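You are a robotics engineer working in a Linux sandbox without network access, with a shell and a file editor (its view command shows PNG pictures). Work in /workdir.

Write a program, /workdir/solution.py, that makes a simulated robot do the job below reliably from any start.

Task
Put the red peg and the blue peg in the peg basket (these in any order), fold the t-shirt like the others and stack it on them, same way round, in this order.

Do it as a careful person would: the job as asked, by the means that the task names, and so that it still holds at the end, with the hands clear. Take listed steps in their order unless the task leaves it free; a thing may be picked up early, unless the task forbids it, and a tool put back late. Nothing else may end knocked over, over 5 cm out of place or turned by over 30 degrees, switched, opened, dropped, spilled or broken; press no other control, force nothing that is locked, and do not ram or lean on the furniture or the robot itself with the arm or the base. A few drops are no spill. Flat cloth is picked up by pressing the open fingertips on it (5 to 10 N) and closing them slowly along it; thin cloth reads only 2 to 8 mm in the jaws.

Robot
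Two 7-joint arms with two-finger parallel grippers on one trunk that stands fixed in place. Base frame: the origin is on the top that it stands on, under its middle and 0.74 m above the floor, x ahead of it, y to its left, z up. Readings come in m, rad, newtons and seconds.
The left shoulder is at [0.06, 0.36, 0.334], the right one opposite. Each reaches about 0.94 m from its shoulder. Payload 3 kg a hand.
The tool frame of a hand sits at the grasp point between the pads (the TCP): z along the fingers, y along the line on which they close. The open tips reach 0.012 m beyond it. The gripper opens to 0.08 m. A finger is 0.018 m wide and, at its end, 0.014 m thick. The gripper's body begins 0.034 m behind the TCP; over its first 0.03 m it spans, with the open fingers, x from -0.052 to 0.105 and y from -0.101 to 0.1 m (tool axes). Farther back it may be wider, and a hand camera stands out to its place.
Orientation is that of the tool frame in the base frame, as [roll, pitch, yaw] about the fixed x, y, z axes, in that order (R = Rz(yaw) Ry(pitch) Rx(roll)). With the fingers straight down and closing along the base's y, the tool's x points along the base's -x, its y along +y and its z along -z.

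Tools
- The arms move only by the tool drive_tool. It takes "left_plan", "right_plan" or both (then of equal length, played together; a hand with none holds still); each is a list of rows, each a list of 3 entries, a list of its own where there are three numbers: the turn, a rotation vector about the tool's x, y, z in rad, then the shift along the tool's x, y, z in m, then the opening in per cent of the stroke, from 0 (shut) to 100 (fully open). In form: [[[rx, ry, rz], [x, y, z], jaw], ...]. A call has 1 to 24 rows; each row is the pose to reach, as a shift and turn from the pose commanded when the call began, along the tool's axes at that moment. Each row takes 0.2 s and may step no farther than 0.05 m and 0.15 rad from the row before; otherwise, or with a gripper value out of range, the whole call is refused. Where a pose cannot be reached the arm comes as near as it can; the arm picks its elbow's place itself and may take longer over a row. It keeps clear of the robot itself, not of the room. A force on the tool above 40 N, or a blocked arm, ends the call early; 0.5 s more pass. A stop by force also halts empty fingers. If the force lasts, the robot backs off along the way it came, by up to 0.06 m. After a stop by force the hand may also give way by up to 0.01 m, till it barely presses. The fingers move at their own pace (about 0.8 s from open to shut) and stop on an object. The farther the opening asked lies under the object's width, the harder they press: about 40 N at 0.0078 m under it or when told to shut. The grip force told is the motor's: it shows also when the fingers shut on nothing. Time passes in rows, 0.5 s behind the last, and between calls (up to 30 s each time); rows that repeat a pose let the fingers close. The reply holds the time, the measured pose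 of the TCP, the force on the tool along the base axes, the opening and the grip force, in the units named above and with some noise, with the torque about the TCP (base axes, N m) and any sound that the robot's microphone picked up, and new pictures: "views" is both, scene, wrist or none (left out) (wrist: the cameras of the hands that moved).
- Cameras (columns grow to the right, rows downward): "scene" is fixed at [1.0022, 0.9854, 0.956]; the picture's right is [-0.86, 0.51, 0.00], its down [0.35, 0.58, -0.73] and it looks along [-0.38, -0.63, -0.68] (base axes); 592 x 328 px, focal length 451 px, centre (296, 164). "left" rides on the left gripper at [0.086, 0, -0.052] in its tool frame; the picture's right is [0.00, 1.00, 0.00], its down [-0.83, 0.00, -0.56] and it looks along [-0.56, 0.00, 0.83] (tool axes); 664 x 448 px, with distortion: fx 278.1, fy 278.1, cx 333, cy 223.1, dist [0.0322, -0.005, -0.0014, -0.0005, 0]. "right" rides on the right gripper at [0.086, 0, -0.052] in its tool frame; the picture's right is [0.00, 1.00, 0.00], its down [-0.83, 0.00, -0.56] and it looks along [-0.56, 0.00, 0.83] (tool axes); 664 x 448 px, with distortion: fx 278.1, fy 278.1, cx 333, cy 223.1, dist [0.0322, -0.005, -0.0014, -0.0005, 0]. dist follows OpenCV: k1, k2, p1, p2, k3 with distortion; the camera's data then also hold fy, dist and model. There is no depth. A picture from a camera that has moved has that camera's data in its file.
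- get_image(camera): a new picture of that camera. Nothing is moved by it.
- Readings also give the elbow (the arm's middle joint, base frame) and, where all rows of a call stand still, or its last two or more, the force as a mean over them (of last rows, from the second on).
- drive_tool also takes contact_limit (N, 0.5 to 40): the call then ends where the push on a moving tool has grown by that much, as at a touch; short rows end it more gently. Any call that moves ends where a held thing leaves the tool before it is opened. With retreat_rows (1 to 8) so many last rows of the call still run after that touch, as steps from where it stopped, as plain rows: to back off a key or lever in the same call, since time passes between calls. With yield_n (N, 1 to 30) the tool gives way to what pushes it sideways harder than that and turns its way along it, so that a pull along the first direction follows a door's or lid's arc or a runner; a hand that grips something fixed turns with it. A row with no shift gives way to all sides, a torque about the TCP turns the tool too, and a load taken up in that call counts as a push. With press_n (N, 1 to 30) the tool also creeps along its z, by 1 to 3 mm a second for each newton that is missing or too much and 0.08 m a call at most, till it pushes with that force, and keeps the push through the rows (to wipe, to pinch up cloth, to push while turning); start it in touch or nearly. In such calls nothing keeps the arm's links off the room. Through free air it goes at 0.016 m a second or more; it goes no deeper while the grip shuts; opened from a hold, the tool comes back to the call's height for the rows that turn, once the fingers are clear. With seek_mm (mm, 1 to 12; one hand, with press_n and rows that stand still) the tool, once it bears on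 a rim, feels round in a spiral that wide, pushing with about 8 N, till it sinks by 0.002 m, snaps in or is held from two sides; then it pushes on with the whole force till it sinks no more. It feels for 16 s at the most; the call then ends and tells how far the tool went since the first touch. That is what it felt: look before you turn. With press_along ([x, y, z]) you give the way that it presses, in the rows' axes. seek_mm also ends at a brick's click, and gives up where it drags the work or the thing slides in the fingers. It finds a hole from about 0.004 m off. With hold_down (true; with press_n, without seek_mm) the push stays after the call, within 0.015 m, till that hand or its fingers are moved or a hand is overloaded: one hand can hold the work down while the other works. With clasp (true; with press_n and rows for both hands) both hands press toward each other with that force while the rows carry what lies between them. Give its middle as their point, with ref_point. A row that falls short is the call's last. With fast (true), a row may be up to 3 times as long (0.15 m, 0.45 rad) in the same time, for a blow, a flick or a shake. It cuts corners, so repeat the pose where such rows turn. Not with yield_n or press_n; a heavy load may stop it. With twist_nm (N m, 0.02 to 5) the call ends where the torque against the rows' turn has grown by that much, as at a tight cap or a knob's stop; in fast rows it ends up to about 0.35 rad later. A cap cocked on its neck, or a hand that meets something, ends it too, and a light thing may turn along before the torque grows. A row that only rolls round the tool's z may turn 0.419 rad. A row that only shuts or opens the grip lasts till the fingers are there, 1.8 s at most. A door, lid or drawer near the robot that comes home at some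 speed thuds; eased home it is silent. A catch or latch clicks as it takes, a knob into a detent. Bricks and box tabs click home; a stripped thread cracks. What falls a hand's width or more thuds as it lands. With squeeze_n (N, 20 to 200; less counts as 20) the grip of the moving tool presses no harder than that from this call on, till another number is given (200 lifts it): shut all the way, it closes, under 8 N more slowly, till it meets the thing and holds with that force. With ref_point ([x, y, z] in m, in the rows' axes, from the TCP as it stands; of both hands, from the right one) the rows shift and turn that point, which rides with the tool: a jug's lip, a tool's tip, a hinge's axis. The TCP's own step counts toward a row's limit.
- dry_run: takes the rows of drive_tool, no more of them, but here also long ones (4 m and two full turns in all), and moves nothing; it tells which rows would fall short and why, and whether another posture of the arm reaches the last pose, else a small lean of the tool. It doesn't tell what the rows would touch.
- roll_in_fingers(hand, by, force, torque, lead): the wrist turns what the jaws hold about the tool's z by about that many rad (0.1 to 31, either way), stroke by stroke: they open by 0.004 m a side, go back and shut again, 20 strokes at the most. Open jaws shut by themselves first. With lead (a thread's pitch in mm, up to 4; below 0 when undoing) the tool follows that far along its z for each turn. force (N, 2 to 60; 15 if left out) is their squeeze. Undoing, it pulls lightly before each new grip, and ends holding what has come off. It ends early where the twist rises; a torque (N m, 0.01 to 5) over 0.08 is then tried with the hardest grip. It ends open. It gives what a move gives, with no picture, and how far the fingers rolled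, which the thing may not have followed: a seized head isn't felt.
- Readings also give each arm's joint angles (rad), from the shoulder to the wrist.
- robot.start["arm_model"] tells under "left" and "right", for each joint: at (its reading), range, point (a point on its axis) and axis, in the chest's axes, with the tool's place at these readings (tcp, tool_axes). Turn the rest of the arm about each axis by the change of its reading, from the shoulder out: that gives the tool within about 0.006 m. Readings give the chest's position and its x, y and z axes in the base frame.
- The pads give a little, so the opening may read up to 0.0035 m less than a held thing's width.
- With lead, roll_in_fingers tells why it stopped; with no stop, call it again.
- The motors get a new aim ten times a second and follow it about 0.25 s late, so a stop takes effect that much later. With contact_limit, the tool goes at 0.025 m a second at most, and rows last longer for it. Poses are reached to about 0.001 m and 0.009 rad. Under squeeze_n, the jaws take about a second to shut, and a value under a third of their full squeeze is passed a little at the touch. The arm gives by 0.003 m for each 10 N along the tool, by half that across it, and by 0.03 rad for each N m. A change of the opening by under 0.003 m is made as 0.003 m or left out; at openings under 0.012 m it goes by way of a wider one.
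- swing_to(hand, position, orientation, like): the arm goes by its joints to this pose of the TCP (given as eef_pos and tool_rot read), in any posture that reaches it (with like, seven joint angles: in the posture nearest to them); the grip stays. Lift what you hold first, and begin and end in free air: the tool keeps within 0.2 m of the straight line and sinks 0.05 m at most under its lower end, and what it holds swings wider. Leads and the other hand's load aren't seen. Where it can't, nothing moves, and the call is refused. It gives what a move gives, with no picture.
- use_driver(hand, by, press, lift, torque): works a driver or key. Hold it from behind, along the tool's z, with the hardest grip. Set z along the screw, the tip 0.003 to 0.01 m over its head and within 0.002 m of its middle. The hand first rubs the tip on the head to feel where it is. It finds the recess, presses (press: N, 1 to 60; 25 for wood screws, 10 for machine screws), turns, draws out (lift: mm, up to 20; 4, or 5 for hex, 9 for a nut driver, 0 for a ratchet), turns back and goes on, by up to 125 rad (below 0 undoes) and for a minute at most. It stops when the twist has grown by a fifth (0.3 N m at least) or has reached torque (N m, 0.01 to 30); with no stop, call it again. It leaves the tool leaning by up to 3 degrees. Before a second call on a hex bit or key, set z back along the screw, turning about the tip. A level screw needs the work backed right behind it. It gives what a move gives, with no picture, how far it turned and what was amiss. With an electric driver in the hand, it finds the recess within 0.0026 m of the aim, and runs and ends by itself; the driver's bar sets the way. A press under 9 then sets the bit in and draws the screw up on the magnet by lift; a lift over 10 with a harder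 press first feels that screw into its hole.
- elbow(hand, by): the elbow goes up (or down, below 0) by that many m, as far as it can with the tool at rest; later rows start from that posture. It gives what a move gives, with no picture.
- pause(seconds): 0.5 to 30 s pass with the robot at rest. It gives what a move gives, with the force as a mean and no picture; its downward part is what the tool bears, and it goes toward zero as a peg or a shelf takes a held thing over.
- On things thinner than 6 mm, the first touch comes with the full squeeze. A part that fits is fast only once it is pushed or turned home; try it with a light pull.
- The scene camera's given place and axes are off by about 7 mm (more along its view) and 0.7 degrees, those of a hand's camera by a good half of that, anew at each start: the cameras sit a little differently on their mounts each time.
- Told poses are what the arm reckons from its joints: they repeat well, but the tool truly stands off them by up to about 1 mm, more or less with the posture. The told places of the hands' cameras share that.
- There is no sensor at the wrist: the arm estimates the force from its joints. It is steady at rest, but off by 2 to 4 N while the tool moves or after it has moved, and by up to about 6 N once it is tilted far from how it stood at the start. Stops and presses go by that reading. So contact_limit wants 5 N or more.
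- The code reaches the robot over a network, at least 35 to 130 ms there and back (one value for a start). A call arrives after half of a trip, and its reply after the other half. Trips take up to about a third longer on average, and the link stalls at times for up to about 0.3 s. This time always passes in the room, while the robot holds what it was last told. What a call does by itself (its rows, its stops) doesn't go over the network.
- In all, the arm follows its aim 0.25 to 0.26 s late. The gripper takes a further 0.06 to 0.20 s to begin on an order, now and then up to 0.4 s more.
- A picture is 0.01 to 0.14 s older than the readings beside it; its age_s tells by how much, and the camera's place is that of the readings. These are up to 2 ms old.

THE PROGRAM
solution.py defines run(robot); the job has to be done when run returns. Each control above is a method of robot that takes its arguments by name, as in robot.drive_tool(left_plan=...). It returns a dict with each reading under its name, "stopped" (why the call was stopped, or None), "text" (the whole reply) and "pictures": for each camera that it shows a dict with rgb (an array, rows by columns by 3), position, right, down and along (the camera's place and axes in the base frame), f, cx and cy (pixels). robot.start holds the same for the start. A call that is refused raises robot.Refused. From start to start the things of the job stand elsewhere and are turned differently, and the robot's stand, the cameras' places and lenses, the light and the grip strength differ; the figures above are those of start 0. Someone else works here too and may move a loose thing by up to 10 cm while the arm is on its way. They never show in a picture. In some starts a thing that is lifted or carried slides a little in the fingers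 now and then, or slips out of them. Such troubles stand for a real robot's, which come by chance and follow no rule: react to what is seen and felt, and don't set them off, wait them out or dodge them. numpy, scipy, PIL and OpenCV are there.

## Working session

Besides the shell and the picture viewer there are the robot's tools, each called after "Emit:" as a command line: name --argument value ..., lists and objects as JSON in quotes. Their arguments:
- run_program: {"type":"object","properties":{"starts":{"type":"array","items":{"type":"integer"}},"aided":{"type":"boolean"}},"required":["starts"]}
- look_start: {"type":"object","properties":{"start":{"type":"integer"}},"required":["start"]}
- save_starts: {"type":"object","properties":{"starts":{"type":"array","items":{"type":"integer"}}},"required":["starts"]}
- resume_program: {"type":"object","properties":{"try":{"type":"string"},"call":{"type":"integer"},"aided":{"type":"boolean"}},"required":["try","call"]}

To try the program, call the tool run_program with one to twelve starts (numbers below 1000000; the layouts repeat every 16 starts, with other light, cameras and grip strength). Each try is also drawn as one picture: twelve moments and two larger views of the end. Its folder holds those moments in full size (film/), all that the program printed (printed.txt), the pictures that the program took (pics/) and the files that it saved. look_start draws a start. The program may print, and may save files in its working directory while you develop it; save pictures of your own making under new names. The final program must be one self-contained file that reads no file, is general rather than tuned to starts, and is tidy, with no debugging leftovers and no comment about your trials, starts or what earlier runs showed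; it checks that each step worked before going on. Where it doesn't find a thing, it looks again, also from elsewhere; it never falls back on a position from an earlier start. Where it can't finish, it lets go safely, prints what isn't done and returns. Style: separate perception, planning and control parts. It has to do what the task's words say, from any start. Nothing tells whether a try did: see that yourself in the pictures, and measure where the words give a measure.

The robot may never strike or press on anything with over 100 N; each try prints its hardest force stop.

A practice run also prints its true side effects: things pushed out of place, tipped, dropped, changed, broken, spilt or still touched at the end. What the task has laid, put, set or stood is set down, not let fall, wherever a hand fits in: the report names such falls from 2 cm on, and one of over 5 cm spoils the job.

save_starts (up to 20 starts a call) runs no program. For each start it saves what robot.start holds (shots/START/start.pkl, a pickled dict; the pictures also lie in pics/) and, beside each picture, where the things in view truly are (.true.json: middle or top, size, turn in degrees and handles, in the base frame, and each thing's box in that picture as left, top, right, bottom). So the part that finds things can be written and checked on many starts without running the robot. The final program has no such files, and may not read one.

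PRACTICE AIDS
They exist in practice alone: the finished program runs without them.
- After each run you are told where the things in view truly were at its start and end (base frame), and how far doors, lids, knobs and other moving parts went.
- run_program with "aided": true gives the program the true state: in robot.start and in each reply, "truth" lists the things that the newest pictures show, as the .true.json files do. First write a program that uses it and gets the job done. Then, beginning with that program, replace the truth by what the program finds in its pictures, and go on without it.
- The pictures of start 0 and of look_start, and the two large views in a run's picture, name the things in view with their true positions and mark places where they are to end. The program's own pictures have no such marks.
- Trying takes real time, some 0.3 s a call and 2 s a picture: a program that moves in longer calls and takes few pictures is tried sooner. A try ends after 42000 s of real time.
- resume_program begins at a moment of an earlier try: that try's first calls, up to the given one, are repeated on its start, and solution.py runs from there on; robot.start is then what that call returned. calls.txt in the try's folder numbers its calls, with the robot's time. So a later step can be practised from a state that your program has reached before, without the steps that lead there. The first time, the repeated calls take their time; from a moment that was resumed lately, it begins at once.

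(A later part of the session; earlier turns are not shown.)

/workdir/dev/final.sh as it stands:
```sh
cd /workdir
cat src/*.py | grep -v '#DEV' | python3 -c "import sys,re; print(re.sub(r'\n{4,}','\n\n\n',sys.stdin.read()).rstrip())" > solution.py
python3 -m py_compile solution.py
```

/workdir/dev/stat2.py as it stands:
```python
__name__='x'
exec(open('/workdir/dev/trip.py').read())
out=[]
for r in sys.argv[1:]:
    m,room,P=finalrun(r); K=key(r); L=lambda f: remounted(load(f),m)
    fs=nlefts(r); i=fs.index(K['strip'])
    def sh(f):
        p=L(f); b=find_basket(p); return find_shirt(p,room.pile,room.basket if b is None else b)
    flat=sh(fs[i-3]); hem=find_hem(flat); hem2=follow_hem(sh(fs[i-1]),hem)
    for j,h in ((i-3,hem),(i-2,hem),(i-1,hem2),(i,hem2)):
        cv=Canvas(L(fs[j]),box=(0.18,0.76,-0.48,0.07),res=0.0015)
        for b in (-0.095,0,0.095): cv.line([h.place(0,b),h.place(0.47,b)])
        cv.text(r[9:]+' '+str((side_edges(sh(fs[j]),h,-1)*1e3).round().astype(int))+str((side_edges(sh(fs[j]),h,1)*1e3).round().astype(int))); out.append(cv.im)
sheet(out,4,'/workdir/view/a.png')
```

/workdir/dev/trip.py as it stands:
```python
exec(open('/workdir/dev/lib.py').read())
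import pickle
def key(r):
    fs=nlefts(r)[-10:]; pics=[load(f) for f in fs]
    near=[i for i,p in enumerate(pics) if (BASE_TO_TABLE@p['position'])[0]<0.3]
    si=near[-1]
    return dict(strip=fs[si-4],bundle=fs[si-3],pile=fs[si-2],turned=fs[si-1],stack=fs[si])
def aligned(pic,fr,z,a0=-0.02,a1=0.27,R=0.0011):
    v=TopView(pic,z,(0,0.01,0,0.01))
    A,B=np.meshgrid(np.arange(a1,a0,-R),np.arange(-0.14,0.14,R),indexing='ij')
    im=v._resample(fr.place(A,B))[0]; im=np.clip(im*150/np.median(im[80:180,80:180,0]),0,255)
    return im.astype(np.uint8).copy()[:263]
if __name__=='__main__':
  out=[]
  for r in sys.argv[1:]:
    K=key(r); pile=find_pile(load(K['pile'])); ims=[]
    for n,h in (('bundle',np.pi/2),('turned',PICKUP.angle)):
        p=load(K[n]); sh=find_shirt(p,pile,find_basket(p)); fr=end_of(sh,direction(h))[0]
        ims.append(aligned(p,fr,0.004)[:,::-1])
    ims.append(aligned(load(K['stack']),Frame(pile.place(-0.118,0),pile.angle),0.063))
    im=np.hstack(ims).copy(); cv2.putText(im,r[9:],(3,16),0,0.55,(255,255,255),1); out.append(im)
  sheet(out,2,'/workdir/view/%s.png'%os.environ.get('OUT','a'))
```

```bash
cd /workdir; sh dev/final.sh; cp solution.py final_v074.py; cp -r src src_v074; grep -n "DEV\|log(\|tee(" solution.py; awk 'length>120' solution.py | head; wc -l solution.py; cat src/e_job.py
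```

```text
110:        self.red, self.green, self.blue = np.log(cv2.GaussianBlur(rgb, (0, 0), 0.8) + 4).transpose(2, 0, 1)
134:        red, green, blue = np.log(rgb[seen] + 4).T
    weights = np.maximum(score - 0.8 * score[best], 0) * (np.linalg.norm(view.places - view.places[best], axis=2) < 0.01)
        contour = max(cv2.findContours(self.mask.astype(np.uint8), cv2.RETR_EXTERNAL, cv2.CHAIN_APPROX_NONE)[0], key=len)
                              options=dict(initial_simplex=guess + np.vstack([np.zeros(3), np.diag([0.01, 0.01, 0.06])]),
    return leaned(pose, direction(azimuth(hand, pose.place)), np.arange(0, 1.3, 0.02), lambda p: stretch(hand, p) <= limit)
    pose = within_reach(hand, Pose(point, float(np.clip(yaw, middle - TWIST_RANGE, middle + TWIST_RANGE)), jaw=0.0), 0.68)
    lift = [((u + u0) / 2, min(v, (v + v0) / 2), 0.28, angle), (u, v, 0.49, 0.5 * angle), (u, min(0.8 * v, -0.12), z, 0)]
    right, left = (hem.place(strip.extent(hem, b - 0.008, b + 0.008)[0] + 0.005, b) for b in middle + vec(-0.052, 0.052))
    right = leaned(pair["right"], -pile.across, np.arange(0.14, 0.79, 0.02), lambda pose: stretch("right", pose) > 0.228)
    return {"left": [start, start.shifted(0.6 * (PICKUP.origin - middle)), Pose(at(PICKUP.origin, 0.015), yaw + turn / 2)]}
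            short = max(norm(self.pose(hand).point - poses[first:first + size][-1].point) for hand, poses in rows.items())
1591 solution.py
# ======================================================================================
# The job
# ======================================================================================

PEG_COLOURS = ("red", "blue")
SLACKS = (0.0, 0.0, 0.0, 0.002, 0.005, 0.03)  # how much more each further folding of the shirt may be off


def survey_room(arms):
    """Find the pile and the basket, and learn from them how the camera sits on its mount."""
    arms.go_home()
    pictures = [arms.picture()]
    pile_picture = look_for_pile(arms)[0]
    pictures += [arms.look_from(view) for view in TURNED_VIEWS + TRAY_VIEWS[:1]]
    baskets = [(picture, find_basket(picture)) for picture in pictures]
    sightings = [[(picture, at(place, BASKET_RIM)) for picture, place in baskets if place is not None]]
    for colour in PEG_COLOURS:
        pegs = [(picture, find_peg(picture, colour)) for picture in pictures]
        sightings.append([(picture, at(peg.place, PEG_MIDDLE)) for picture, peg in pegs if peg])
    arms.mount = fit_mount(sightings)
    log('mount', arms.mount.round(4).tolist(), [len(s) for s in sightings])  #DEV
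    return Room(find_pile(remounted(pile_picture, arms.mount)) or look_for_pile(arms)[1], look_for_basket(arms)[1])


def look_for(arms, name, find, views):
    """The first picture from these views that shows a thing, and what was found in it."""
    for view in views:
        picture = arms.look_from(view.but(jaw=0.0) if arms.holds("left") else view)
        found = find(picture)
        if found is not None:
            return picture, found
    raise NotSeen(f"the {name} is nowhere to be seen")


def look_for_pile(arms):
    return look_for(arms, "pile", find_pile, PILE_VIEWS)


def look_for_basket(arms):
    return look_for(arms, "basket", find_basket, TRAY_VIEWS)


def look_for_shirt(arms, room):
    return look_for(arms, "shirt", lambda picture: find_shirt(picture, room.pile, room.basket), SHIRT_VIEWS)


def let_go(arms, room):
    """Lower whatever the hands hold onto the free part of the table, and open them."""
    holding = [hand for hand in HANDS if arms.holds(hand)]
    for hand in reversed(HANDS):
        with contextlib.suppress(Setback):
            pose = arms.pose(hand)
            if holding[:1] == [hand] and pose.point[2] > 0.06:
                place = np.clip(pose.place, vec(room.middle - 0.04, -0.3), vec(room.middle + 0.08, -0.18))
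                yaw = easy_yaw(hand, place)
                arms.move({hand: [pose.above(0.14), reaching(hand, at(place, max(pose.point[2], 0.14)), yaw),
                                  reaching(hand, at(place, 0.09), yaw)]})
                arms.touch_down(hand, reaching(hand, at(place, 0.025), yaw))
        with contextlib.suppress(Setback):
            if arms.jaw[hand] < 0.03:
                arms.grip([hand], 0.04)
            if hand == "right" and "left" in holding:
                arms.move({hand: [arms.pose(hand).above(0.2), RIGHT_REST]})


def recover(arms, room, setback):
    print("setback:", str(setback)[:120])
    log('setback', setback)  #DEV
    let_go(arms, room)


def look_at_shirt(arms, room):
    """The shirt's outline, seen with the hands out of the way; notes on the way what has been moved."""
    arms.go_home()
    picture = arms.picture()
    basket, pile = find_basket(picture), find_pile(picture)
    if basket is not None:
        room.basket = basket
    if pile is not None and norm(pile.origin - room.pile.origin) > 0.03:
        room.pile = pile
    return find_shirt(picture, room.pile, room.basket) or look_for_shirt(arms, room)[1]


class PegWork:
    """Puts the pegs in the basket with the left hand."""

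    GRIP_HEIGHT, CARRY_HEIGHT = 0.027, 0.083

    def __init__(self, arms, room):
        self.arms, self.room = arms, room

    def do(self):
        """Returns the colours of the pegs that are not in the basket in the end."""
        missing, misses = list(PEG_COLOURS), 0
        for _ in range(9):
            try:
                picture, self.room.basket = look_for_basket(self.arms)
                missing = [colour for colour in PEG_COLOURS if not peg_lies_in(picture, colour, self.room.basket)]
                if not missing:
                    break
                others = [find_peg(picture, colour) for colour in PEG_COLOURS if colour not in missing]
                self.pick(missing[misses // 2 % len(missing)], picture)
                self.set_in_basket([peg for peg in others if peg])
            except Setback as setback:
                misses += 1
                recover(self.arms, self.room, setback)
        return missing

    def pose_at(self, peg, z, jaw):
        return self.room.peg_grip(peg).at_height(z).but(jaw=jaw)

    def pick(self, colour, picture):
        arms = self.arms
        peg = find_peg(picture, colour)
        for _ in range(3):
            peg = peg or look_for(arms, colour + " peg", lambda seen: find_peg(seen, colour), TRAY_VIEWS)[1]
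            hover = self.pose_at(peg, 0.1, 0.045)
            arms.move({"left": [hover]})
            peg = find_peg(arms.picture(), colour)
            if peg and norm(peg.place - hover.place) < 0.012:
                break
        else:
            raise Setback(f"the {colour} peg does not lie still")
        arms.move({"left": [self.pose_at(peg, 0.045, 0.04)]}, step=0.025)
        arms.touch_down("left", self.pose_at(peg, 0.012, 0.04))
        grip = self.pose_at(peg, min(arms.pose("left").point[2] + 0.005, self.GRIP_HEIGHT), 0.04)
        arms.play({"left": [grip, grip, grip.but(jaw=0.0)]})
        if not 0.006 < arms.opening("left") < 0.028:
            raise Setback(f"the {colour} peg is not in the jaws")
        arms.carry({"left": [arms.pose("left").at_height(self.CARRY_HEIGHT)]}, step=0.025)

    def set_in_basket(self, others):
        arms, room = self.arms, self.room
        axis = others[0].axis if others else arms.pose("left").yaw
        side = perp(direction(axis))
        if others and (others[0].place - room.basket) @ side > 0:
            side = -side
        for _ in range(3):
            above = self.pose_at(Peg(room.basket + 0.012 * side, axis), self.CARRY_HEIGHT, 0.0)
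            arms.carry({"left": [above]}, step=0.035)
            seen = find_basket(arms.picture(), least_score=0.25)
            if seen is not None and norm(seen - room.basket) < 0.007:
                break
            aim, room.basket = room.basket, look_for_basket(arms)[1]
            if norm(room.basket - aim) < 0.005:
                arms.carry({"left": [above]})
                break
        else:
            raise Setback("the basket does not stand still")
        low = above.at_height(0.044 if others else 0.037)
        if not arms.touch_down("left", low) and arms.pose("left").point[2] > 0.056:
            arms.move({"left": [above]})
            raise Setback("the peg met something on its way into the basket")
        arms.grip(["left"], arms.opening("left") + 0.01)
        arms.move({"left": [arms.pose("left").at_height(0.12)]}, step=0.025)


class Spreading:
    """Gets the shirt to lie flat on its face, with the hem along the table's front edge.

    Hung from any point and drawn out, a shirt ends in a hem corner or a sleeve. Hung from that, it
    ends in the corner diagonally opposite. Held by this diagonal its lowest flap is the other
    sleeve, held by both sleeves it shows a clean hem, and held by the hem it falls open.
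    """

    def __init__(self, arms, room):
        self.arms, self.room = arms, room
        self.last_lay, self.held = None, None
        self.lines = self.tip_lays = self.hem_lays = self.misses = 0

    def do(self):
        """Returns the flat shirt's outline and the frame of its hem."""
        for _ in range(40):
            try:
                shirt = self.look()
                log('look', self.last_lay, self.lines, self.hem_lays, self.misses)  #DEV
                hem = find_hem(shirt, in_front=self.last_lay == "page")
                if hem and self.lies_ready(shirt, hem):
                    return shirt, body_axis(shirt, hem)
                self.lay_anew(shirt, hem)
                self.misses = 0
            except Setback as setback:
                self.misses += 1
                recover(self.arms, self.room, setback)
                if self.misses > 9:
                    break
        raise Setback("the shirt could not be spread out")

    def look(self):
        try:
            return look_at_shirt(self.arms, self.room)
        except NotSeen:
            self.unhook()
            return look_at_shirt(self.arms, self.room)

    def unhook(self):
        """A shirt that is not on the table may have caught on the right hand: lay it down and draw that hand off."""
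        arms, room = self.arms, self.room
        arms.move({"left": [LEFT_ASIDE]})
        arms.move({"right": [reaching("right", point, RIGHT_REST.yaw) for point in FETCH_BACK]})
        shirt = look_for_shirt(arms, room)[1]
        self.take({"left": room.tip_grip("left", shirt, shirt.farthest(vec(0.3, 1)), 0.03)})
        arms.grip(["right"], 0.04)
        arms.move({"right": [reaching("right", FETCH_BACK[0], RIGHT_REST.yaw).but(jaw=0.04), RIGHT_REST]}, step=0.025)
        self.draw_out(LONG_LAY, "line")

    def in_place(self, hem):
        square = abs(hem.angle - np.pi / 2) < 0.12 and hem.place(0.32, 0.0)[0] > self.room.middle - 0.022
        return square and norm(hem.origin - vec(self.room.middle, HEM_LINE)) < 0.035

    def lies_ready(self, shirt, hem):
        log('placed', self.in_place(hem), hem, 'uneven', round(unevenness(shirt, hem), 3), 'up', faces_up(shirt, hem))  #DEV
        flat = unevenness(shirt, hem) < 0.009 + 0.003 * self.hem_lays and shear(shirt, hem) < 0.055
        return flat and self.in_place(hem) and not faces_up(shirt, hem)

    def lay_anew(self, shirt, hem):
        """Make the most advanced of the lays that the shirt's state and the arms' reach allow."""
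        room, bite = self.room, 0.018 + 0.008 * min(self.misses, 2)
        if self.misses < 2:
            if hem and self.last_lay == "hem" and self.in_place(hem):
                if faces_up(shirt, hem):
                    return self.turn_over(shirt, hem)
                cuffs = [side_point(shirt, hem, side, "cuff") for side in (1, -1)]
                grips = self.hem_lays < 5 and room.tip_grips(shirt, cuffs, bite)
                if grips:
                    return self.lay_by_tips(grips, "sleeves")
            grips = hem and self.hem_lays < 5 and room.hem_grips(shirt, hem)
            if grips:
                return self.lay_by_hem(grips)
            grips = self.last_lay == "diagonal" and room.tip_grips(shirt, flap_corners(shirt, self.held), bite)
            if grips:
                return self.lay_by_tips(grips, "sleeves")
            if self.last_lay not in (None, "heap") and self.hem_lays < 5 and self.tip_lays < 6:
                for tips in shirt.tip_pairs():
                    grips = norm(np.subtract(*tips)) > 0.48 - 0.012 * self.lines and room.tip_grips(shirt, tips, bite)
                    if grips:
                        return self.lay_by_tips(grips, "diagonal")
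        ends = [tip for pair in shirt.tip_pairs() for tip in sorted(pair, key=sum, reverse=self.misses % 4 > 1)]
        grip = next(filter(None, (room.tip_grip("left", shirt, tip, bite) for tip in ends)), None)
        if grip is None or self.misses % 5 == 4 or (self.last_lay is None and shirt.length() < 0.32):
            return self.lay_heap(shirt)
        self.take({"left": grip})
        self.draw_out(LONG_LAY, "line")
        self.lines, self.tip_lays, self.hem_lays = self.lines + 1, 0, 0

    def take(self, grips):
        self.arms.pinch(grips)
        self.last_lay = None

    def lay_heap(self, shirt):
        arms = self.arms
        grip = self.room.pinch_pose("left", shirt.thickest_place(), vec(1, 0), 0.06)
        if grip is None:
            raise Setback("the shirt is out of reach")
        arms.move({"left": [grip.at_height(0.2), grip.at_height(0.075)]})
        arms.grip(["left"], 0.0)
        if arms.opening("left") < 0.002:
            arms.grip(["left"], grip.jaw)
            arms.touch_down("left", grip)
            arms.grip(["left"], 0.0)
        arms.check_hold(["left"])
        self.draw_out(SHORT_LAY, "heap")

    def take_off_pile(self):
        """Draw a badly laid shirt off the pile, unless it lies on the table for the most part."""
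        arms, room = self.arms, self.room
        arms.go_home()
        loose = find_shirt(arms.picture(), room.pile, room.basket)
        if loose and loose.area > 0.03:
            return
        for place in room.pile.place(vec(-0.06, 0.02, -0.09), vec(0.05, 0.06, 0.02)):
            grip = Pose(at(place, PILE_TOP + 0.013), -np.pi / 2, jaw=0.05)
            arms.move({"left": [grip.at_height(0.16), grip.at_height(0.1)]})
            arms.touch_down("left", grip)
            arms.grip(["left"], 0.0)
            if arms.holds("left"):
                arms.carry({"left": [grip.but(jaw=0.0).shifted((0.05, 0), 0.15)]})
                return self.draw_out(SHORT_LAY, "heap")

    def draw_out(self, points, name):
        """Let the shirt hang from the left hand and lay it in a line, its lowest corner at the end."""
        arms = self.arms
        arms.carry({"left": [arms.pose("left").at_height(0.25)] + [reaching("left", point, -1.2) for point in points]})
        arms.grip(["left"], 0.06)
        self.last_lay = name

    def lay_by_tips(self, grips, name):
        """Hang the shirt between both hands and lay it down toward the robot."""
        self.take(grips)
        self.tip_lays += 1
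        (u0, v0), angle, span = line_of(grips)
        u = max(self.room.rough_middle, 0.23 + span / 2)
        paths = carry_line(grips, [(u0, v0, 0.25, angle), (u, -0.3, 0.44, 0), (u, -0.37, 0.42, 0), (u, -0.37, 0.35, 0),
                                   (u, -0.06, 0.07, 0), (u, -0.03, 0.03, 0)])
        self.arms.carry(paths)
        self.arms.grip(HANDS, 0.05)
        self.last_lay, self.held = name, [path[-1].place for path in paths.values()]

    def lay_by_hem(self, grips):
        """Hang the shirt by its hem and lay it down toward the front edge."""
        self.take(grips)
        self.hem_lays += 1
        for paths in hem_lay(self.room, grips):
            self.arms.carry(paths)
        self.arms.sweep_off(dict.fromkeys(HANDS, vec(0, -0.03)))
        self.last_lay = "hem"

    def turn_over(self, shirt, hem):
        grips = seam_grips(self.room, shirt, hem)
        self.take(grips)
        self.arms.carry(page_turn(self.room, grips))
        self.arms.grip(HANDS, 0.03)
        self.last_lay, self.hem_lays = "page", 0


class Folding:
    """Folds the flat shirt: both sides in, then the hem up to the collar."""

    def __init__(self, arms, room):
        self.arms, self.room = arms, room

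    def do(self, shirt, hem):
        self.fold_side(shirt, hem, -1)
        shirt, hem = self.draw_near(hem)
        strip = self.fold_side(shirt, hem, 1)
        if np.ptp(strip.sides(hem, 0.31, 0.38)) < FOLDED_WIDTH - 0.022:
            raise Setback("the chest is folded too narrow")
        self.fold_in_half(strip, hem)

    def draw_near(self, hem):
        """Slide the shirt toward the right arm; returns its outline and the frame of its hem afterwards."""
        paths = side_slide(self.room, hem)
        if paths:
            self.arms.slide(paths, 6)
        shirt = look_at_shirt(self.arms, self.room)
        log('slid', follow_hem(shirt, hem))  #DEV
        return shirt, follow_hem(shirt, hem)

    def lay_over(self, grips, travels, rise, height):
        count = int(max(map(norm, travels.values())) / 0.035) + 3
        self.arms.carry({hand: [within_reach(hand, pose) for pose in fold_arc(grip, travels[hand], rise, height, count)]
                         for hand, grip in grips.items()})
        self.arms.grip(grips, 0.016)

    def fold_side(self, shirt, hem, side):
        """Fold in the far (+1) or the near (-1) side; what springs back or slips is folded again."""
        jaw = 0.028
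        for _ in range(5):
            loose = loose_parts(shirt, hem, side)
            if not loose:
                break
            try:
                grips, travels = side_fold(self.room, shirt, hem, side, loose, jaw)
                self.arms.pinch(grips)
                self.lay_over(grips, travels, RISE, 0.026)
            except Setback as setback:
                jaw += 0.01
                recover(self.arms, self.room, setback)
            shirt = look_at_shirt(self.arms, self.room)
        if np.abs(side_edges(shirt, hem, side) - FOLDED_WIDTH / 2).max() > 0.03:
            raise Setback("a side is not folded where it should be")
        return shirt

    def fold_in_half(self, strip, hem):
        """Draw the strip toward the front edge and lay its hem on the chest, which may have swung aside by then."""
        arms = self.arms
        grips, travels = half_fold(strip, hem)
        before = chest_offset(arms.scene_picture(), hem)
        arms.pinch(grips)
        drawn = {hand: Pose(at(grip.place - DRAW * hem.along, 0.024), grip.yaw, grip.lean - 0.08 * hem.along, 0.0)
                 for hand, grip in grips.items()}
        arms.carry({hand: [within_reach(hand, pose)] for hand, pose in drawn.items()}, step=0.025)
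        tee(arms, 'drawn')  #DEV
        swing = chest_offset(arms.scene_picture(), hem, DRAW) - before
        log('swing', round(before, 3), round(swing, 3))  #DEV
        if abs(swing) < 0.04:
            travels = {hand: travel + swing * hem.across for hand, travel in travels.items()}
        self.lay_over(drawn, travels, 0.72, 0.036)
        tee(arms, 'halved')  #DEV


class Stacking:
    """Turns the folded shirt round, lifts it by its fold and lays it face up on the pile."""

    def __init__(self, arms, room):
        self.arms, self.room = arms, room
        self.reached_pile = False

    def do(self, slack):
        """Returns by how much the shirt is out of place on the pile."""
        arms, room = self.arms, self.room
        self.turn_round(*self.look_at_bundle(np.pi / 2, slack))
        arms.go_home()
        room.pile = look_for_pile(arms)[1]
        self.lay_on_pile(*self.look_at_bundle(PICKUP.angle, slack))
        above = viewpoint(np.maximum(room.pile.origin, vec(0.09, -1)), 0.44)
        stack = look_for(arms, "shirt's front", find_stack, [above] + PILE_VIEWS)[1]
        misplacement(stack, room.pile)  #DEV
        arms.look_from(Pose(at(room.pile.origin + vec(0.2, -0.03), 0.16), -np.pi, 0.2 * direction(np.pi)))  #DEV
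        return misplacement(stack, room.pile)

    def look_at_bundle(self, collar_heading, slack):
        bundle = look_at_shirt(self.arms, self.room)
        log('bundle' if collar_heading > 0 else 'askew')  #DEV
        if misfolding(bundle, direction(collar_heading)) > slack:
            raise Setback("the bundle is not of the others' size and shape")
        return bundle, end_of(bundle, direction(collar_heading))[0]

    def turn_round(self, bundle, frame):
        self.arms.slide(spin(frame, bundle.extent(frame, -0.05, 0.05)[1]), 8)
        tee(self.arms, 'turned')  #DEV

    def lay_on_pile(self, bundle, frame):
        arms, pile = self.arms, self.room.pile
        grips = fold_grips(pile, frame, np.ptp(bundle.sides(frame, 0.03, 0.07)))
        lift, *legs = way_to_pile(pile, grips, frame.along)
        arms.pinch(grips)
        arms.carry(paths_through(lift), step=0.027)
        arms.raise_elbow("left")
        self.reached_pile = True
        for leg in legs:
            arms.carry(paths_through(leg + leg[-1:]), step=0.027)
            tee(self.arms)  #DEV
        arms.grip(HANDS, 0.022)
        arms.move({hand: [arms.pose(hand).shifted(-0.015 * pile.along, 0.05)] for hand in HANDS}, step=0.02)
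        arms.go_home()


def fold_and_stack(arms, room):
    """Tells whether the shirt lies neatly on the pile; one that does not is shaken out and folded anew."""
    stacking = Stacking(arms, room)
    for slack in SLACKS:
        try:
            spreading = Spreading(arms, room)
            if stacking.reached_pile:
                spreading.take_off_pile()
            shirt, hem = spreading.do()
            log('flat')  #DEV
            stacking = Stacking(arms, room)
            Folding(arms, room).do(shirt, hem)
            if stacking.do(slack) < min(0.022 + slack, 0.025):
                return True
            print("setback: the shirt does not lie square on the pile")
        except Setback as setback:
            recover(arms, room, setback)
    return False


def run(robot):
    arms = Arms(robot)
    for _ in range(2):
        try:
            room = survey_room(arms)
            break
        except Setback as setback:
            print("setback:", setback)
    else:
        print("Not done: the pegs are not in the basket and the t-shirt is not folded.")
        return
    log(room)  #DEV
    pegs = PegWork(arms, room)
    pegs.do()
    stacked = fold_and_stack(arms, room)
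    with contextlib.suppress(Setback):
        arms.go_home()
    missing = pegs.do()
    with contextlib.suppress(Setback):
        arms.go_home()
    for colour in missing:
        print(f"Not done: the {colour} peg is not in the basket.")
    if not stacked:
        print("Not done: the t-shirt does not lie neatly folded on the pile.")
```

Emit:
run_program --starts '[960003,960004,960006,960011,960000,960013,960002,960007]'

```text
start 960003: the program ran to its end; ended at 519 s after 244 calls; force stops 0; side effects: none; picture: runs/074_start960003/film.png
truly, at the start (base frame, m): red peg middle [0.767, 0.295, 0.018], turned 53.0 degrees; peg basket top [0.663, 0.398, 0.015], turned -123.0 degrees; blue peg middle [0.8, 0.346, 0.018], turned 62.0 degrees; yellow t-shirt middle [0.473, 0.121, 0.035], its own corners (two of the hem, then the upper outer ends) [[0.419, 0.181, 0.002], [0.486, 0.141, 0.001], [0.415, 0.04, 0.001], [0.482, 0.215, 0.003]], the middle of its top edge [0.5, 0.019, 0.002], 17% lying open; peg basket middle [0.663, 0.398, 0.033], turned -123.0 degrees; peg board middle [0.72, 0.361, 0.005], turned 57.0 degrees
truly, at the end (base frame, m): red peg middle [0.672, 0.408, 0.023], turned 53.0 degrees; peg basket top [0.664, 0.399, 0.015], turned -123.0 degrees; blue peg middle [0.658, 0.389, 0.023], turned 51.0 degrees; yellow t-shirt middle [0.211, -0.166, 0.065], its own corners (two of the hem, then the upper outer ends) [[0.142, -0.052, 0.064], [0.216, -0.036, 0.059], [0.237, -0.129, 0.063], [0.143, -0.169, 0.07]], the middle of its top edge [0.173, -0.054, 0.065], 27% lying open

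start 960004: the program ran to its end; ended at 710 s after 313 calls; force stops 1, the hardest at 54 N; side effects: none; picture: runs/074_start960004/film.png
truly, at the start (base frame, m): red peg middle [0.826, 0.315, 0.018], turned 58.0 degrees; peg basket top [0.713, 0.407, 0.015], turned -118.0 degrees; blue peg middle [0.854, 0.368, 0.018], turned 67.0 degrees; yellow t-shirt middle [0.446, 0.119, 0.035], its own corners (two of the hem, then the upper outer ends) [[0.5, 0.059, 0.002], [0.434, 0.1, 0.001], [0.504, 0.201, 0.001], [0.438, 0.025, 0.003]], the middle of its top edge [0.419, 0.221, 0.002], 17% lying open; peg basket middle [0.713, 0.407, 0.033], turned -118.0 degrees
truly, at the end (base frame, m): red peg middle [0.718, 0.419, 0.023], turned 57.0 degrees; peg basket top [0.711, 0.41, 0.015], turned -119.0 degrees; blue peg middle [0.705, 0.401, 0.023], turned 58.0 degrees; yellow t-shirt middle [0.229, -0.157, 0.066], its own corners (two of the hem, then the upper outer ends) [[0.112, -0.105, 0.055], [0.181, -0.06, 0.063], [0.164, -0.155, 0.073], [0.204, -0.13, 0.077]], the middle of its top edge [0.149, -0.07, 0.052], 27% lying open

start 960006: the program ran to its end; ended at 449 s after 201 calls; force stops 0; side effects: none; picture: runs/074_start960006/film.png
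truly, at the start (base frame, m): red peg middle [0.792, 0.333, 0.018], turned 51.0 degrees; peg basket top [0.691, 0.44, 0.015], turned -125.0 degrees; blue peg middle [0.826, 0.383, 0.018], turned 60.0 degrees; yellow t-shirt middle [0.446, 0.119, 0.035], its own corners (two of the hem, then the upper outer ends) [[0.5, 0.059, 0.002], [0.434, 0.1, 0.001], [0.504, 0.201, 0.001], [0.438, 0.025, 0.003]], the middle of its top edge [0.419, 0.221, 0.002], 17% lying open; folded yellow t-shirt middle [0.236, -0.112, 0.041], turned 55.0 degrees; folded yellow t-shirt middle [0.22, -0.112, 0.02], turned 52.0 degrees; shirt board middle [0.23, -0.111, 0.005], turned 54.0 degrees; peg basket middle [0.691, 0.44, 0.033], turned -125.0 degrees
truly, at the end (base frame, m): red peg middle [0.698, 0.448, 0.023], turned 52.0 degrees; peg basket top [0.691, 0.44, 0.015], turned -125.0 degrees; blue peg middle [0.685, 0.43, 0.023], turned 51.0 degrees; yellow t-shirt middle [0.244, -0.115, 0.066], its own corners (two of the hem, then the upper outer ends) [[0.102, -0.082, 0.073], [0.195, 0.005, 0.085], [0.292, -0.089, 0.075], [0.227, -0.078, 0.072]], the middle of its top edge [0.162, -0.046, 0.072], 25% lying open

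start 960011: the program ran to its end; ended at 386 s after 189 calls; force stops 0; side effects: none; picture: runs/074_start960011/film.png
truly, at the start (base frame, m): red peg middle [0.762, 0.33, 0.018], turned 55.0 degrees; peg basket top [0.654, 0.427, 0.015], turned -120.0 degrees; blue peg middle [0.792, 0.382, 0.018], turned 64.0 degrees; yellow t-shirt middle [0.473, 0.121, 0.035], its own corners (two of the hem, then the upper outer ends) [[0.419, 0.181, 0.002], [0.486, 0.141, 0.001], [0.415, 0.04, 0.001], [0.482, 0.216, 0.003]], the middle of its top edge [0.5, 0.019, 0.002], 17% lying open; folded yellow t-shirt middle [0.275, -0.106, 0.041], turned 24.0 degrees; folded yellow t-shirt middle [0.266, -0.101, 0.02], turned 22.0 degrees; peg basket middle [0.654, 0.427, 0.033], turned -120.0 degrees; shirt board middle [0.27, -0.103, 0.005], turned 23.0 degrees
truly, at the end (base frame, m): red peg middle [0.662, 0.439, 0.023], turned 57.0 degrees; peg basket top [0.654, 0.43, 0.015], turned -121.0 degrees; blue peg middle [0.648, 0.42, 0.023], turned 56.0 degrees; yellow t-shirt middle [0.277, -0.117, 0.065], its own corners (two of the hem, then the upper outer ends) [[0.187, -0.021, 0.062], [0.263, 0.011, 0.06], [0.337, -0.078, 0.07], [0.297, -0.086, 0.066]], the middle of its top edge [0.238, -0.008, 0.064], 26% lying open
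setback: the left hand holds nothing

start 960000: the program ran to its end; ended at 388 s after 188 calls; force stops 0; side effects: none; picture: runs/074_start960000/film.png
truly, at the start (base frame, m): red peg middle [0.747, 0.301, 0.018], turned 23.0 degrees; peg basket top [0.708, 0.442, 0.015], turned -152.0 degrees; blue peg middle [0.8, 0.329, 0.018], turned 32.0 degrees; yellow t-shirt middle [0.446, 0.119, 0.035], its own corners (two of the hem, then the upper outer ends) [[0.5, 0.059, 0.002], [0.434, 0.1, 0.001], [0.504, 0.201, 0.001], [0.438, 0.025, 0.003]], the middle of its top edge [0.419, 0.221, 0.002], 17% lying open; folded yellow t-shirt middle [0.274, -0.114, 0.041], turned 39.0 degrees; folded yellow t-shirt middle [0.27, -0.105, 0.02], turned 36.0 degrees; peg basket middle [0.708, 0.442, 0.033], turned -152.0 degrees
truly, at the end (base frame, m): red peg middle [0.722, 0.448, 0.023], turned 27.0 degrees; peg basket top [0.71, 0.443, 0.015], turned -152.0 degrees; blue peg middle [0.7, 0.438, 0.023], turned 25.0 degrees; yellow t-shirt middle [0.281, -0.125, 0.065], its own corners (two of the hem, then the upper outer ends) [[0.189, -0.046, 0.067], [0.238, -0.021, 0.069], [0.298, -0.076, 0.062], [0.307, -0.095, 0.065]], the middle of its top edge [0.196, -0.037, 0.071], 26% lying open

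start 960013: the program ran to its end; ended at 1403 s after 638 calls; force stops 0; side effects: none; picture: runs/074_start960013/film.png
truly, at the start (base frame, m): red peg middle [0.781, 0.283, 0.018], turned 33.0 degrees; peg basket top [0.717, 0.414, 0.015], turned -142.0 degrees; blue peg middle [0.828, 0.32, 0.018], turned 42.0 degrees; yellow t-shirt middle [0.446, 0.119, 0.035], its own corners (two of the hem, then the upper outer ends) [[0.5, 0.059, 0.002], [0.434, 0.1, 0.001], [0.504, 0.201, 0.001], [0.438, 0.025, 0.003]], the middle of its top edge [0.419, 0.221, 0.002], 17% lying open; peg basket middle [0.717, 0.414, 0.033], turned -142.0 degrees
truly, at the end (base frame, m): red peg middle [0.726, 0.421, 0.023], turned 37.0 degrees; peg basket top [0.717, 0.414, 0.015], turned -142.0 degrees; blue peg middle [0.708, 0.407, 0.023], turned 37.0 degrees; yellow t-shirt middle [0.26, -0.117, 0.065], its own corners (two of the hem, then the upper outer ends) [[0.169, -0.022, 0.06], [0.239, 0.001, 0.067], [0.302, -0.091, 0.071], [0.231, -0.139, 0.061]], the middle of its top edge [0.207, -0.013, 0.06], 26% lying open
setback: the bundle is not of the others' size and shape
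setback: the bundle is not of the others' size and shape
setback: the bundle is not of the others' size and shape
setback: the left hand holds nothing

start 960002: the program ran to its end; ended at 502 s after 237 calls; force stops 0; side effects: none; picture: runs/074_start960002/film.png
truly, at the start (base frame, m): red peg middle [0.81, 0.317, 0.018], turned 45.0 degrees; peg basket top [0.721, 0.433, 0.015], turned -130.0 degrees; blue peg middle [0.849, 0.363, 0.018], turned 54.0 degrees; yellow t-shirt middle [0.473, 0.121, 0.035], its own corners (two of the hem, then the upper outer ends) [[0.419, 0.181, 0.002], [0.486, 0.141, 0.001], [0.415, 0.04, 0.001], [0.482, 0.216, 0.003]], the middle of its top edge [0.5, 0.019, 0.002], 17% lying open; folded yellow t-shirt middle [0.243, -0.107, 0.041], turned 43.0 degrees
truly, at the end (base frame, m): red peg middle [0.726, 0.442, 0.023], turned 46.0 degrees; peg basket top [0.718, 0.436, 0.015], turned -132.0 degrees; blue peg middle [0.711, 0.428, 0.023], turned 49.0 degrees; yellow t-shirt middle [0.244, -0.108, 0.067], its own corners (two of the hem, then the upper outer ends) [[0.117, -0.063, 0.06], [0.223, 0.011, 0.058], [0.288, -0.038, 0.061], [0.205, -0.074, 0.071]], the middle of its top edge [0.17, -0.015, 0.052], 26% lying open

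start 960007: the program ran to its end; ended at 1282 s after 557 calls; force stops 2, the hardest at 48 N; side effects: none; picture: runs/074_start960007/film.png
truly, at the start (base frame, m): red peg middle [0.778, 0.276, 0.018], turned 49.0 degrees; peg basket top [0.681, 0.386, 0.015], turned -127.0 degrees; blue peg middle [0.814, 0.325, 0.018], turned 58.0 degrees; yellow t-shirt middle [0.446, 0.119, 0.035], its own corners (two of the hem, then the upper outer ends) [[0.5, 0.059, 0.002], [0.434, 0.1, 0.001], [0.504, 0.201, 0.001], [0.438, 0.025, 0.003]], the middle of its top edge [0.419, 0.221, 0.002], 17% lying open; peg basket middle [0.681, 0.386, 0.033], turned -127.0 degrees; peg board middle [0.736, 0.345, 0.005], turned 53.0 degrees
truly, at the end (base frame, m): red peg middle [0.695, 0.386, 0.023], turned 50.0 degrees; peg basket top [0.688, 0.378, 0.015], turned -126.0 degrees; blue peg middle [0.682, 0.372, 0.023], turned 54.0 degrees; yellow t-shirt middle [0.211, -0.125, 0.067], its own corners (two of the hem, then the upper outer ends) [[0.133, -0.039, 0.06], [0.236, -0.02, 0.068], [0.226, -0.093, 0.07], [0.205, -0.098, 0.061]], the middle of its top edge [0.174, -0.017, 0.056], 27% lying open
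setback: the bundle is not of the others' size and shape
```

```bash
cd /workdir; cat dev/endpics.py; OUT=a python3 dev/endpics.py 074_start960003 074_start960004 074_start960006 074_start960011; OUT=b python3 dev/endpics.py 074_start960000 074_start960013 074_start960002 074_start960007; for r in runs/074_*; do echo $r; ls -l --time-style=full-iso $r/printed.txt $r/calls.txt | awk '{print $7}'; done
```

```text
# pile-aligned top views of the finished stack, for runs of the final build (no log)
exec(open('/workdir/dev/lib.py').read())
out=[]
for r in sys.argv[1:]:
    d=glob.glob('/workdir/runs/%s*'%r)[0]; r=os.path.basename(d)
    fs=nlefts(r)
    # the stack picture: last picture whose eye is near the pile; the pile picture: last one before with a pile seen from near
    pics=[(f,load(f)) for f in fs[-8:]]
    eyes=[(BASE_TO_TABLE@p['position']) for f,p in pics]
    near=[i for i,e in enumerate(eyes) if e[0]<0.3]
    si=near[-1]; pi=[i for i in near[:-1] if find_pile(pics[i][1]) is not None][-1]
    p=find_pile(pics[pi][1]); st=find_stack(pics[si][1])
    a,b=p.local(st.border)
    pr=vec(*p.local(st.print_place))-vec(FOLDED_LENGTH/2-PRINT_FROM_COLLAR,0)
    pb=TopView(pics[pi][1],PILE_TOP-0.004,PILE_AREA).bundles(); pb=[x for x in pb if x.print_place is not None][0]
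    pa,pbb=p.local(pb.border)
    print(r,os.path.basename(pics[pi][0]),os.path.basename(pics[si][0]),'pile a %.3f %.3f b %.3f %.3f'%(pa.min(),pa.max(),pbb.min(),pbb.max()),'| stack a %.3f %.3f b %.3f %.3f'%(a.min(),a.max(),b.min(),b.max()),'print off',pr.round(3),'mis %.3f'%misplacement(st,p))
    v=TopView(pics[si][1],0.063,(0,0.01,0,0.01))
    R=0.0007
    A,B=np.meshgrid(np.arange(0.16,-0.16,-R),np.arange(-0.15,0.15,R),indexing='ij')
    im=v._resample(p.place(A,B))[0].astype(np.uint8).copy()
    px=lambda a,b:(int((b+0.15)/R),int((0.16-a)/R))
    cv2.rectangle(im,px(0.114,-0.095),px(-0.114,0.095),(0,255,255),1)
    cv2.putText(im,r[4:],(3,16),0,0.55,(255,255,255),1)
    out.append(im)
sheet(out,int(os.environ.get('COLS',3)),'/workdir/view/%s.png'%os.environ.get('OUT','a'))
074_start960003 255_left.png 283_left.png pile a -0.114 0.114 b -0.102 0.107 | stack a -0.122 0.122 b -0.104 0.112 print off [-0.003  0.004] mis 0.017
074_start960004 334_left.png 356_left.png pile a -0.115 0.115 b -0.099 0.109 | stack a -0.121 0.127 b -0.109 0.107 print off [ 0.013 -0.001] mis 0.014
074_start960006 213_left.png 236_left.png pile a -0.114 0.114 b -0.094 0.106 | stack a -0.114 0.126 b -0.106 0.100 print off [-0.007  0.014] mis 0.014
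074_start960011 197_left.png 220_left.png pile a -0.113 0.113 b -0.100 0.105 | stack a -0.123 0.118 b -0.105 0.100 print off [-0.004  0.005] mis 0.010
074_start960000 196_left.png 219_left.png pile a -0.114 0.114 b -0.100 0.105 | stack a -0.126 0.114 b -0.101 0.100 print off [-0.002 -0.003] mis 0.012
074_start960013 671_left.png 692_left.png pile a -0.114 0.114 b -0.096 0.107 | stack a -0.122 0.114 b -0.102 0.101 print off [-0.003  0.01 ] mis 0.010
074_start960002 254_left.png 276_left.png pile a -0.116 0.116 b -0.092 0.112 | stack a -0.120 0.126 b -0.098 0.114 print off [0.014 0.007] mis 0.019
074_start960007 589_left.png 611_left.png pile a -0.115 0.115 b -0.103 0.105 | stack a -0.120 0.119 b -0.113 0.102 print off [0.013 0.006] mis 0.018
runs/074_start960000
00:00:00.000000000
01:09:19.435260297
runs/074_start960002
00:00:00.000000000
01:08:48.123479393
runs/074_start960003
00:00:00.000000000
01:08:46.822177411
runs/074_start960004
00:00:00.000000000
01:08:48.529388539
runs/074_start960006
00:00:00.000000000
01:08:48.091324495
runs/074_start960007
00:00:00.000000000
02:59:59.419391945
runs/074_start960011
00:00:00.000000000
01:24:09.283181782
runs/074_start960013
00:00:00.000000000
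03:50:59.611503793
```

View /workdir/view/a.png

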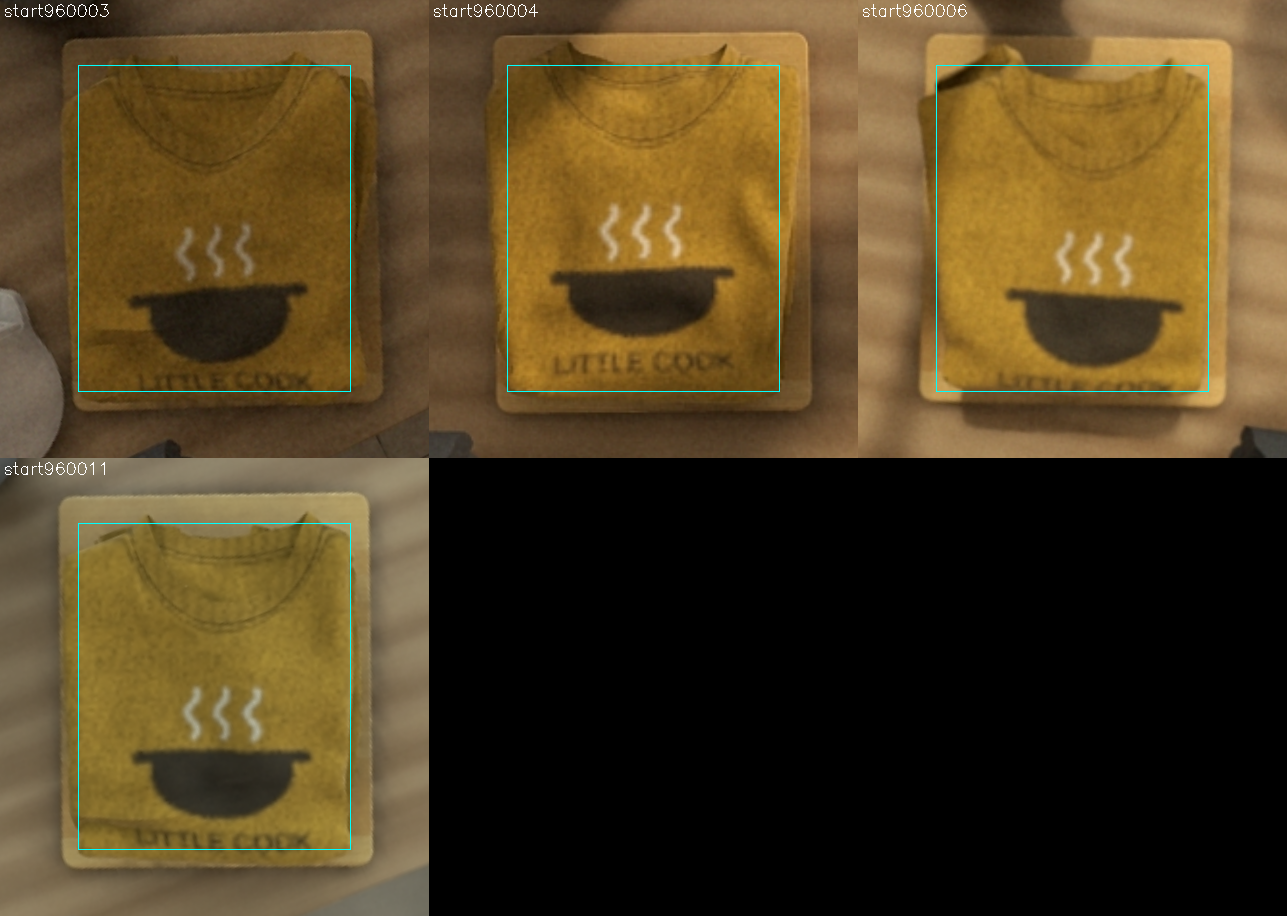

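View /workdir/view/b.png

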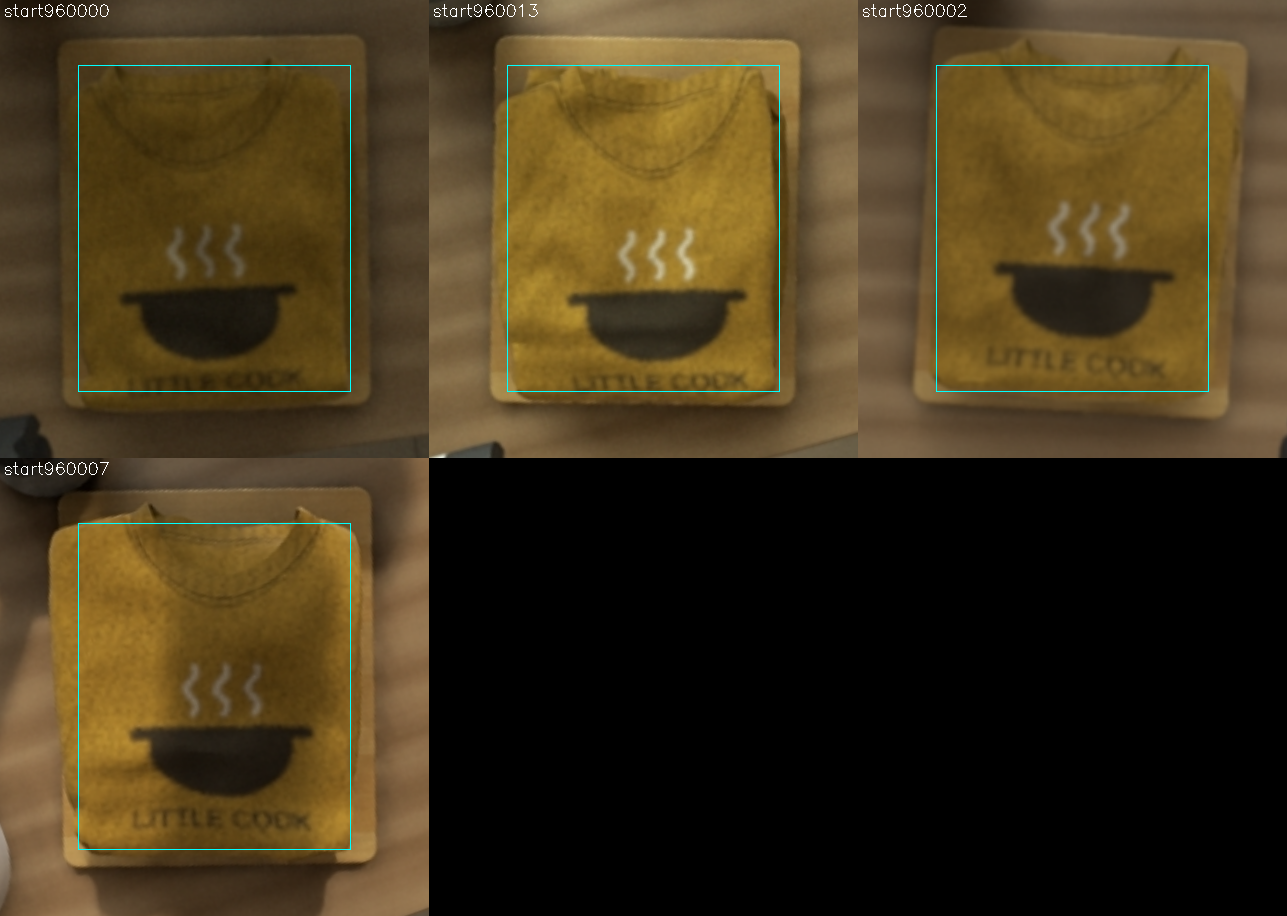

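```bash
cd /workdir; OUT=a python3 dev/trip.py 074_start960003 074_start960004 074_start960006 074_start960011; OUT=b python3 dev/trip.py 074_start960000 074_start960013 074_start960002 074_start960007; ls runs/074_start960006 runs/074_start960006/film; python3 dev/stat2.py 074 2>&1 | tail -20
```

```text
runs/074_start960006:
calls.txt
film
film.png
pics
printed.txt
solution.py

runs/074_start960006/film:
00_0s.png
01_28s.png
02_52s.png
03_77s.png
04_104s.png
05_135s.png
06_164s.png
07_207s.png
08_259s.png
09_324s.png
10_375s.png
11_449s.png
Traceback (most recent call last):
  File "/workdir/dev/stat2.py", line 5, in <module>
    m,room,P=finalrun(r); K=key(r); L=lambda f: remounted(load(f),m)
             ~~~~~~~~^^^
  File "<string>", line 33, in finalrun
IndexError: list index out of range
```

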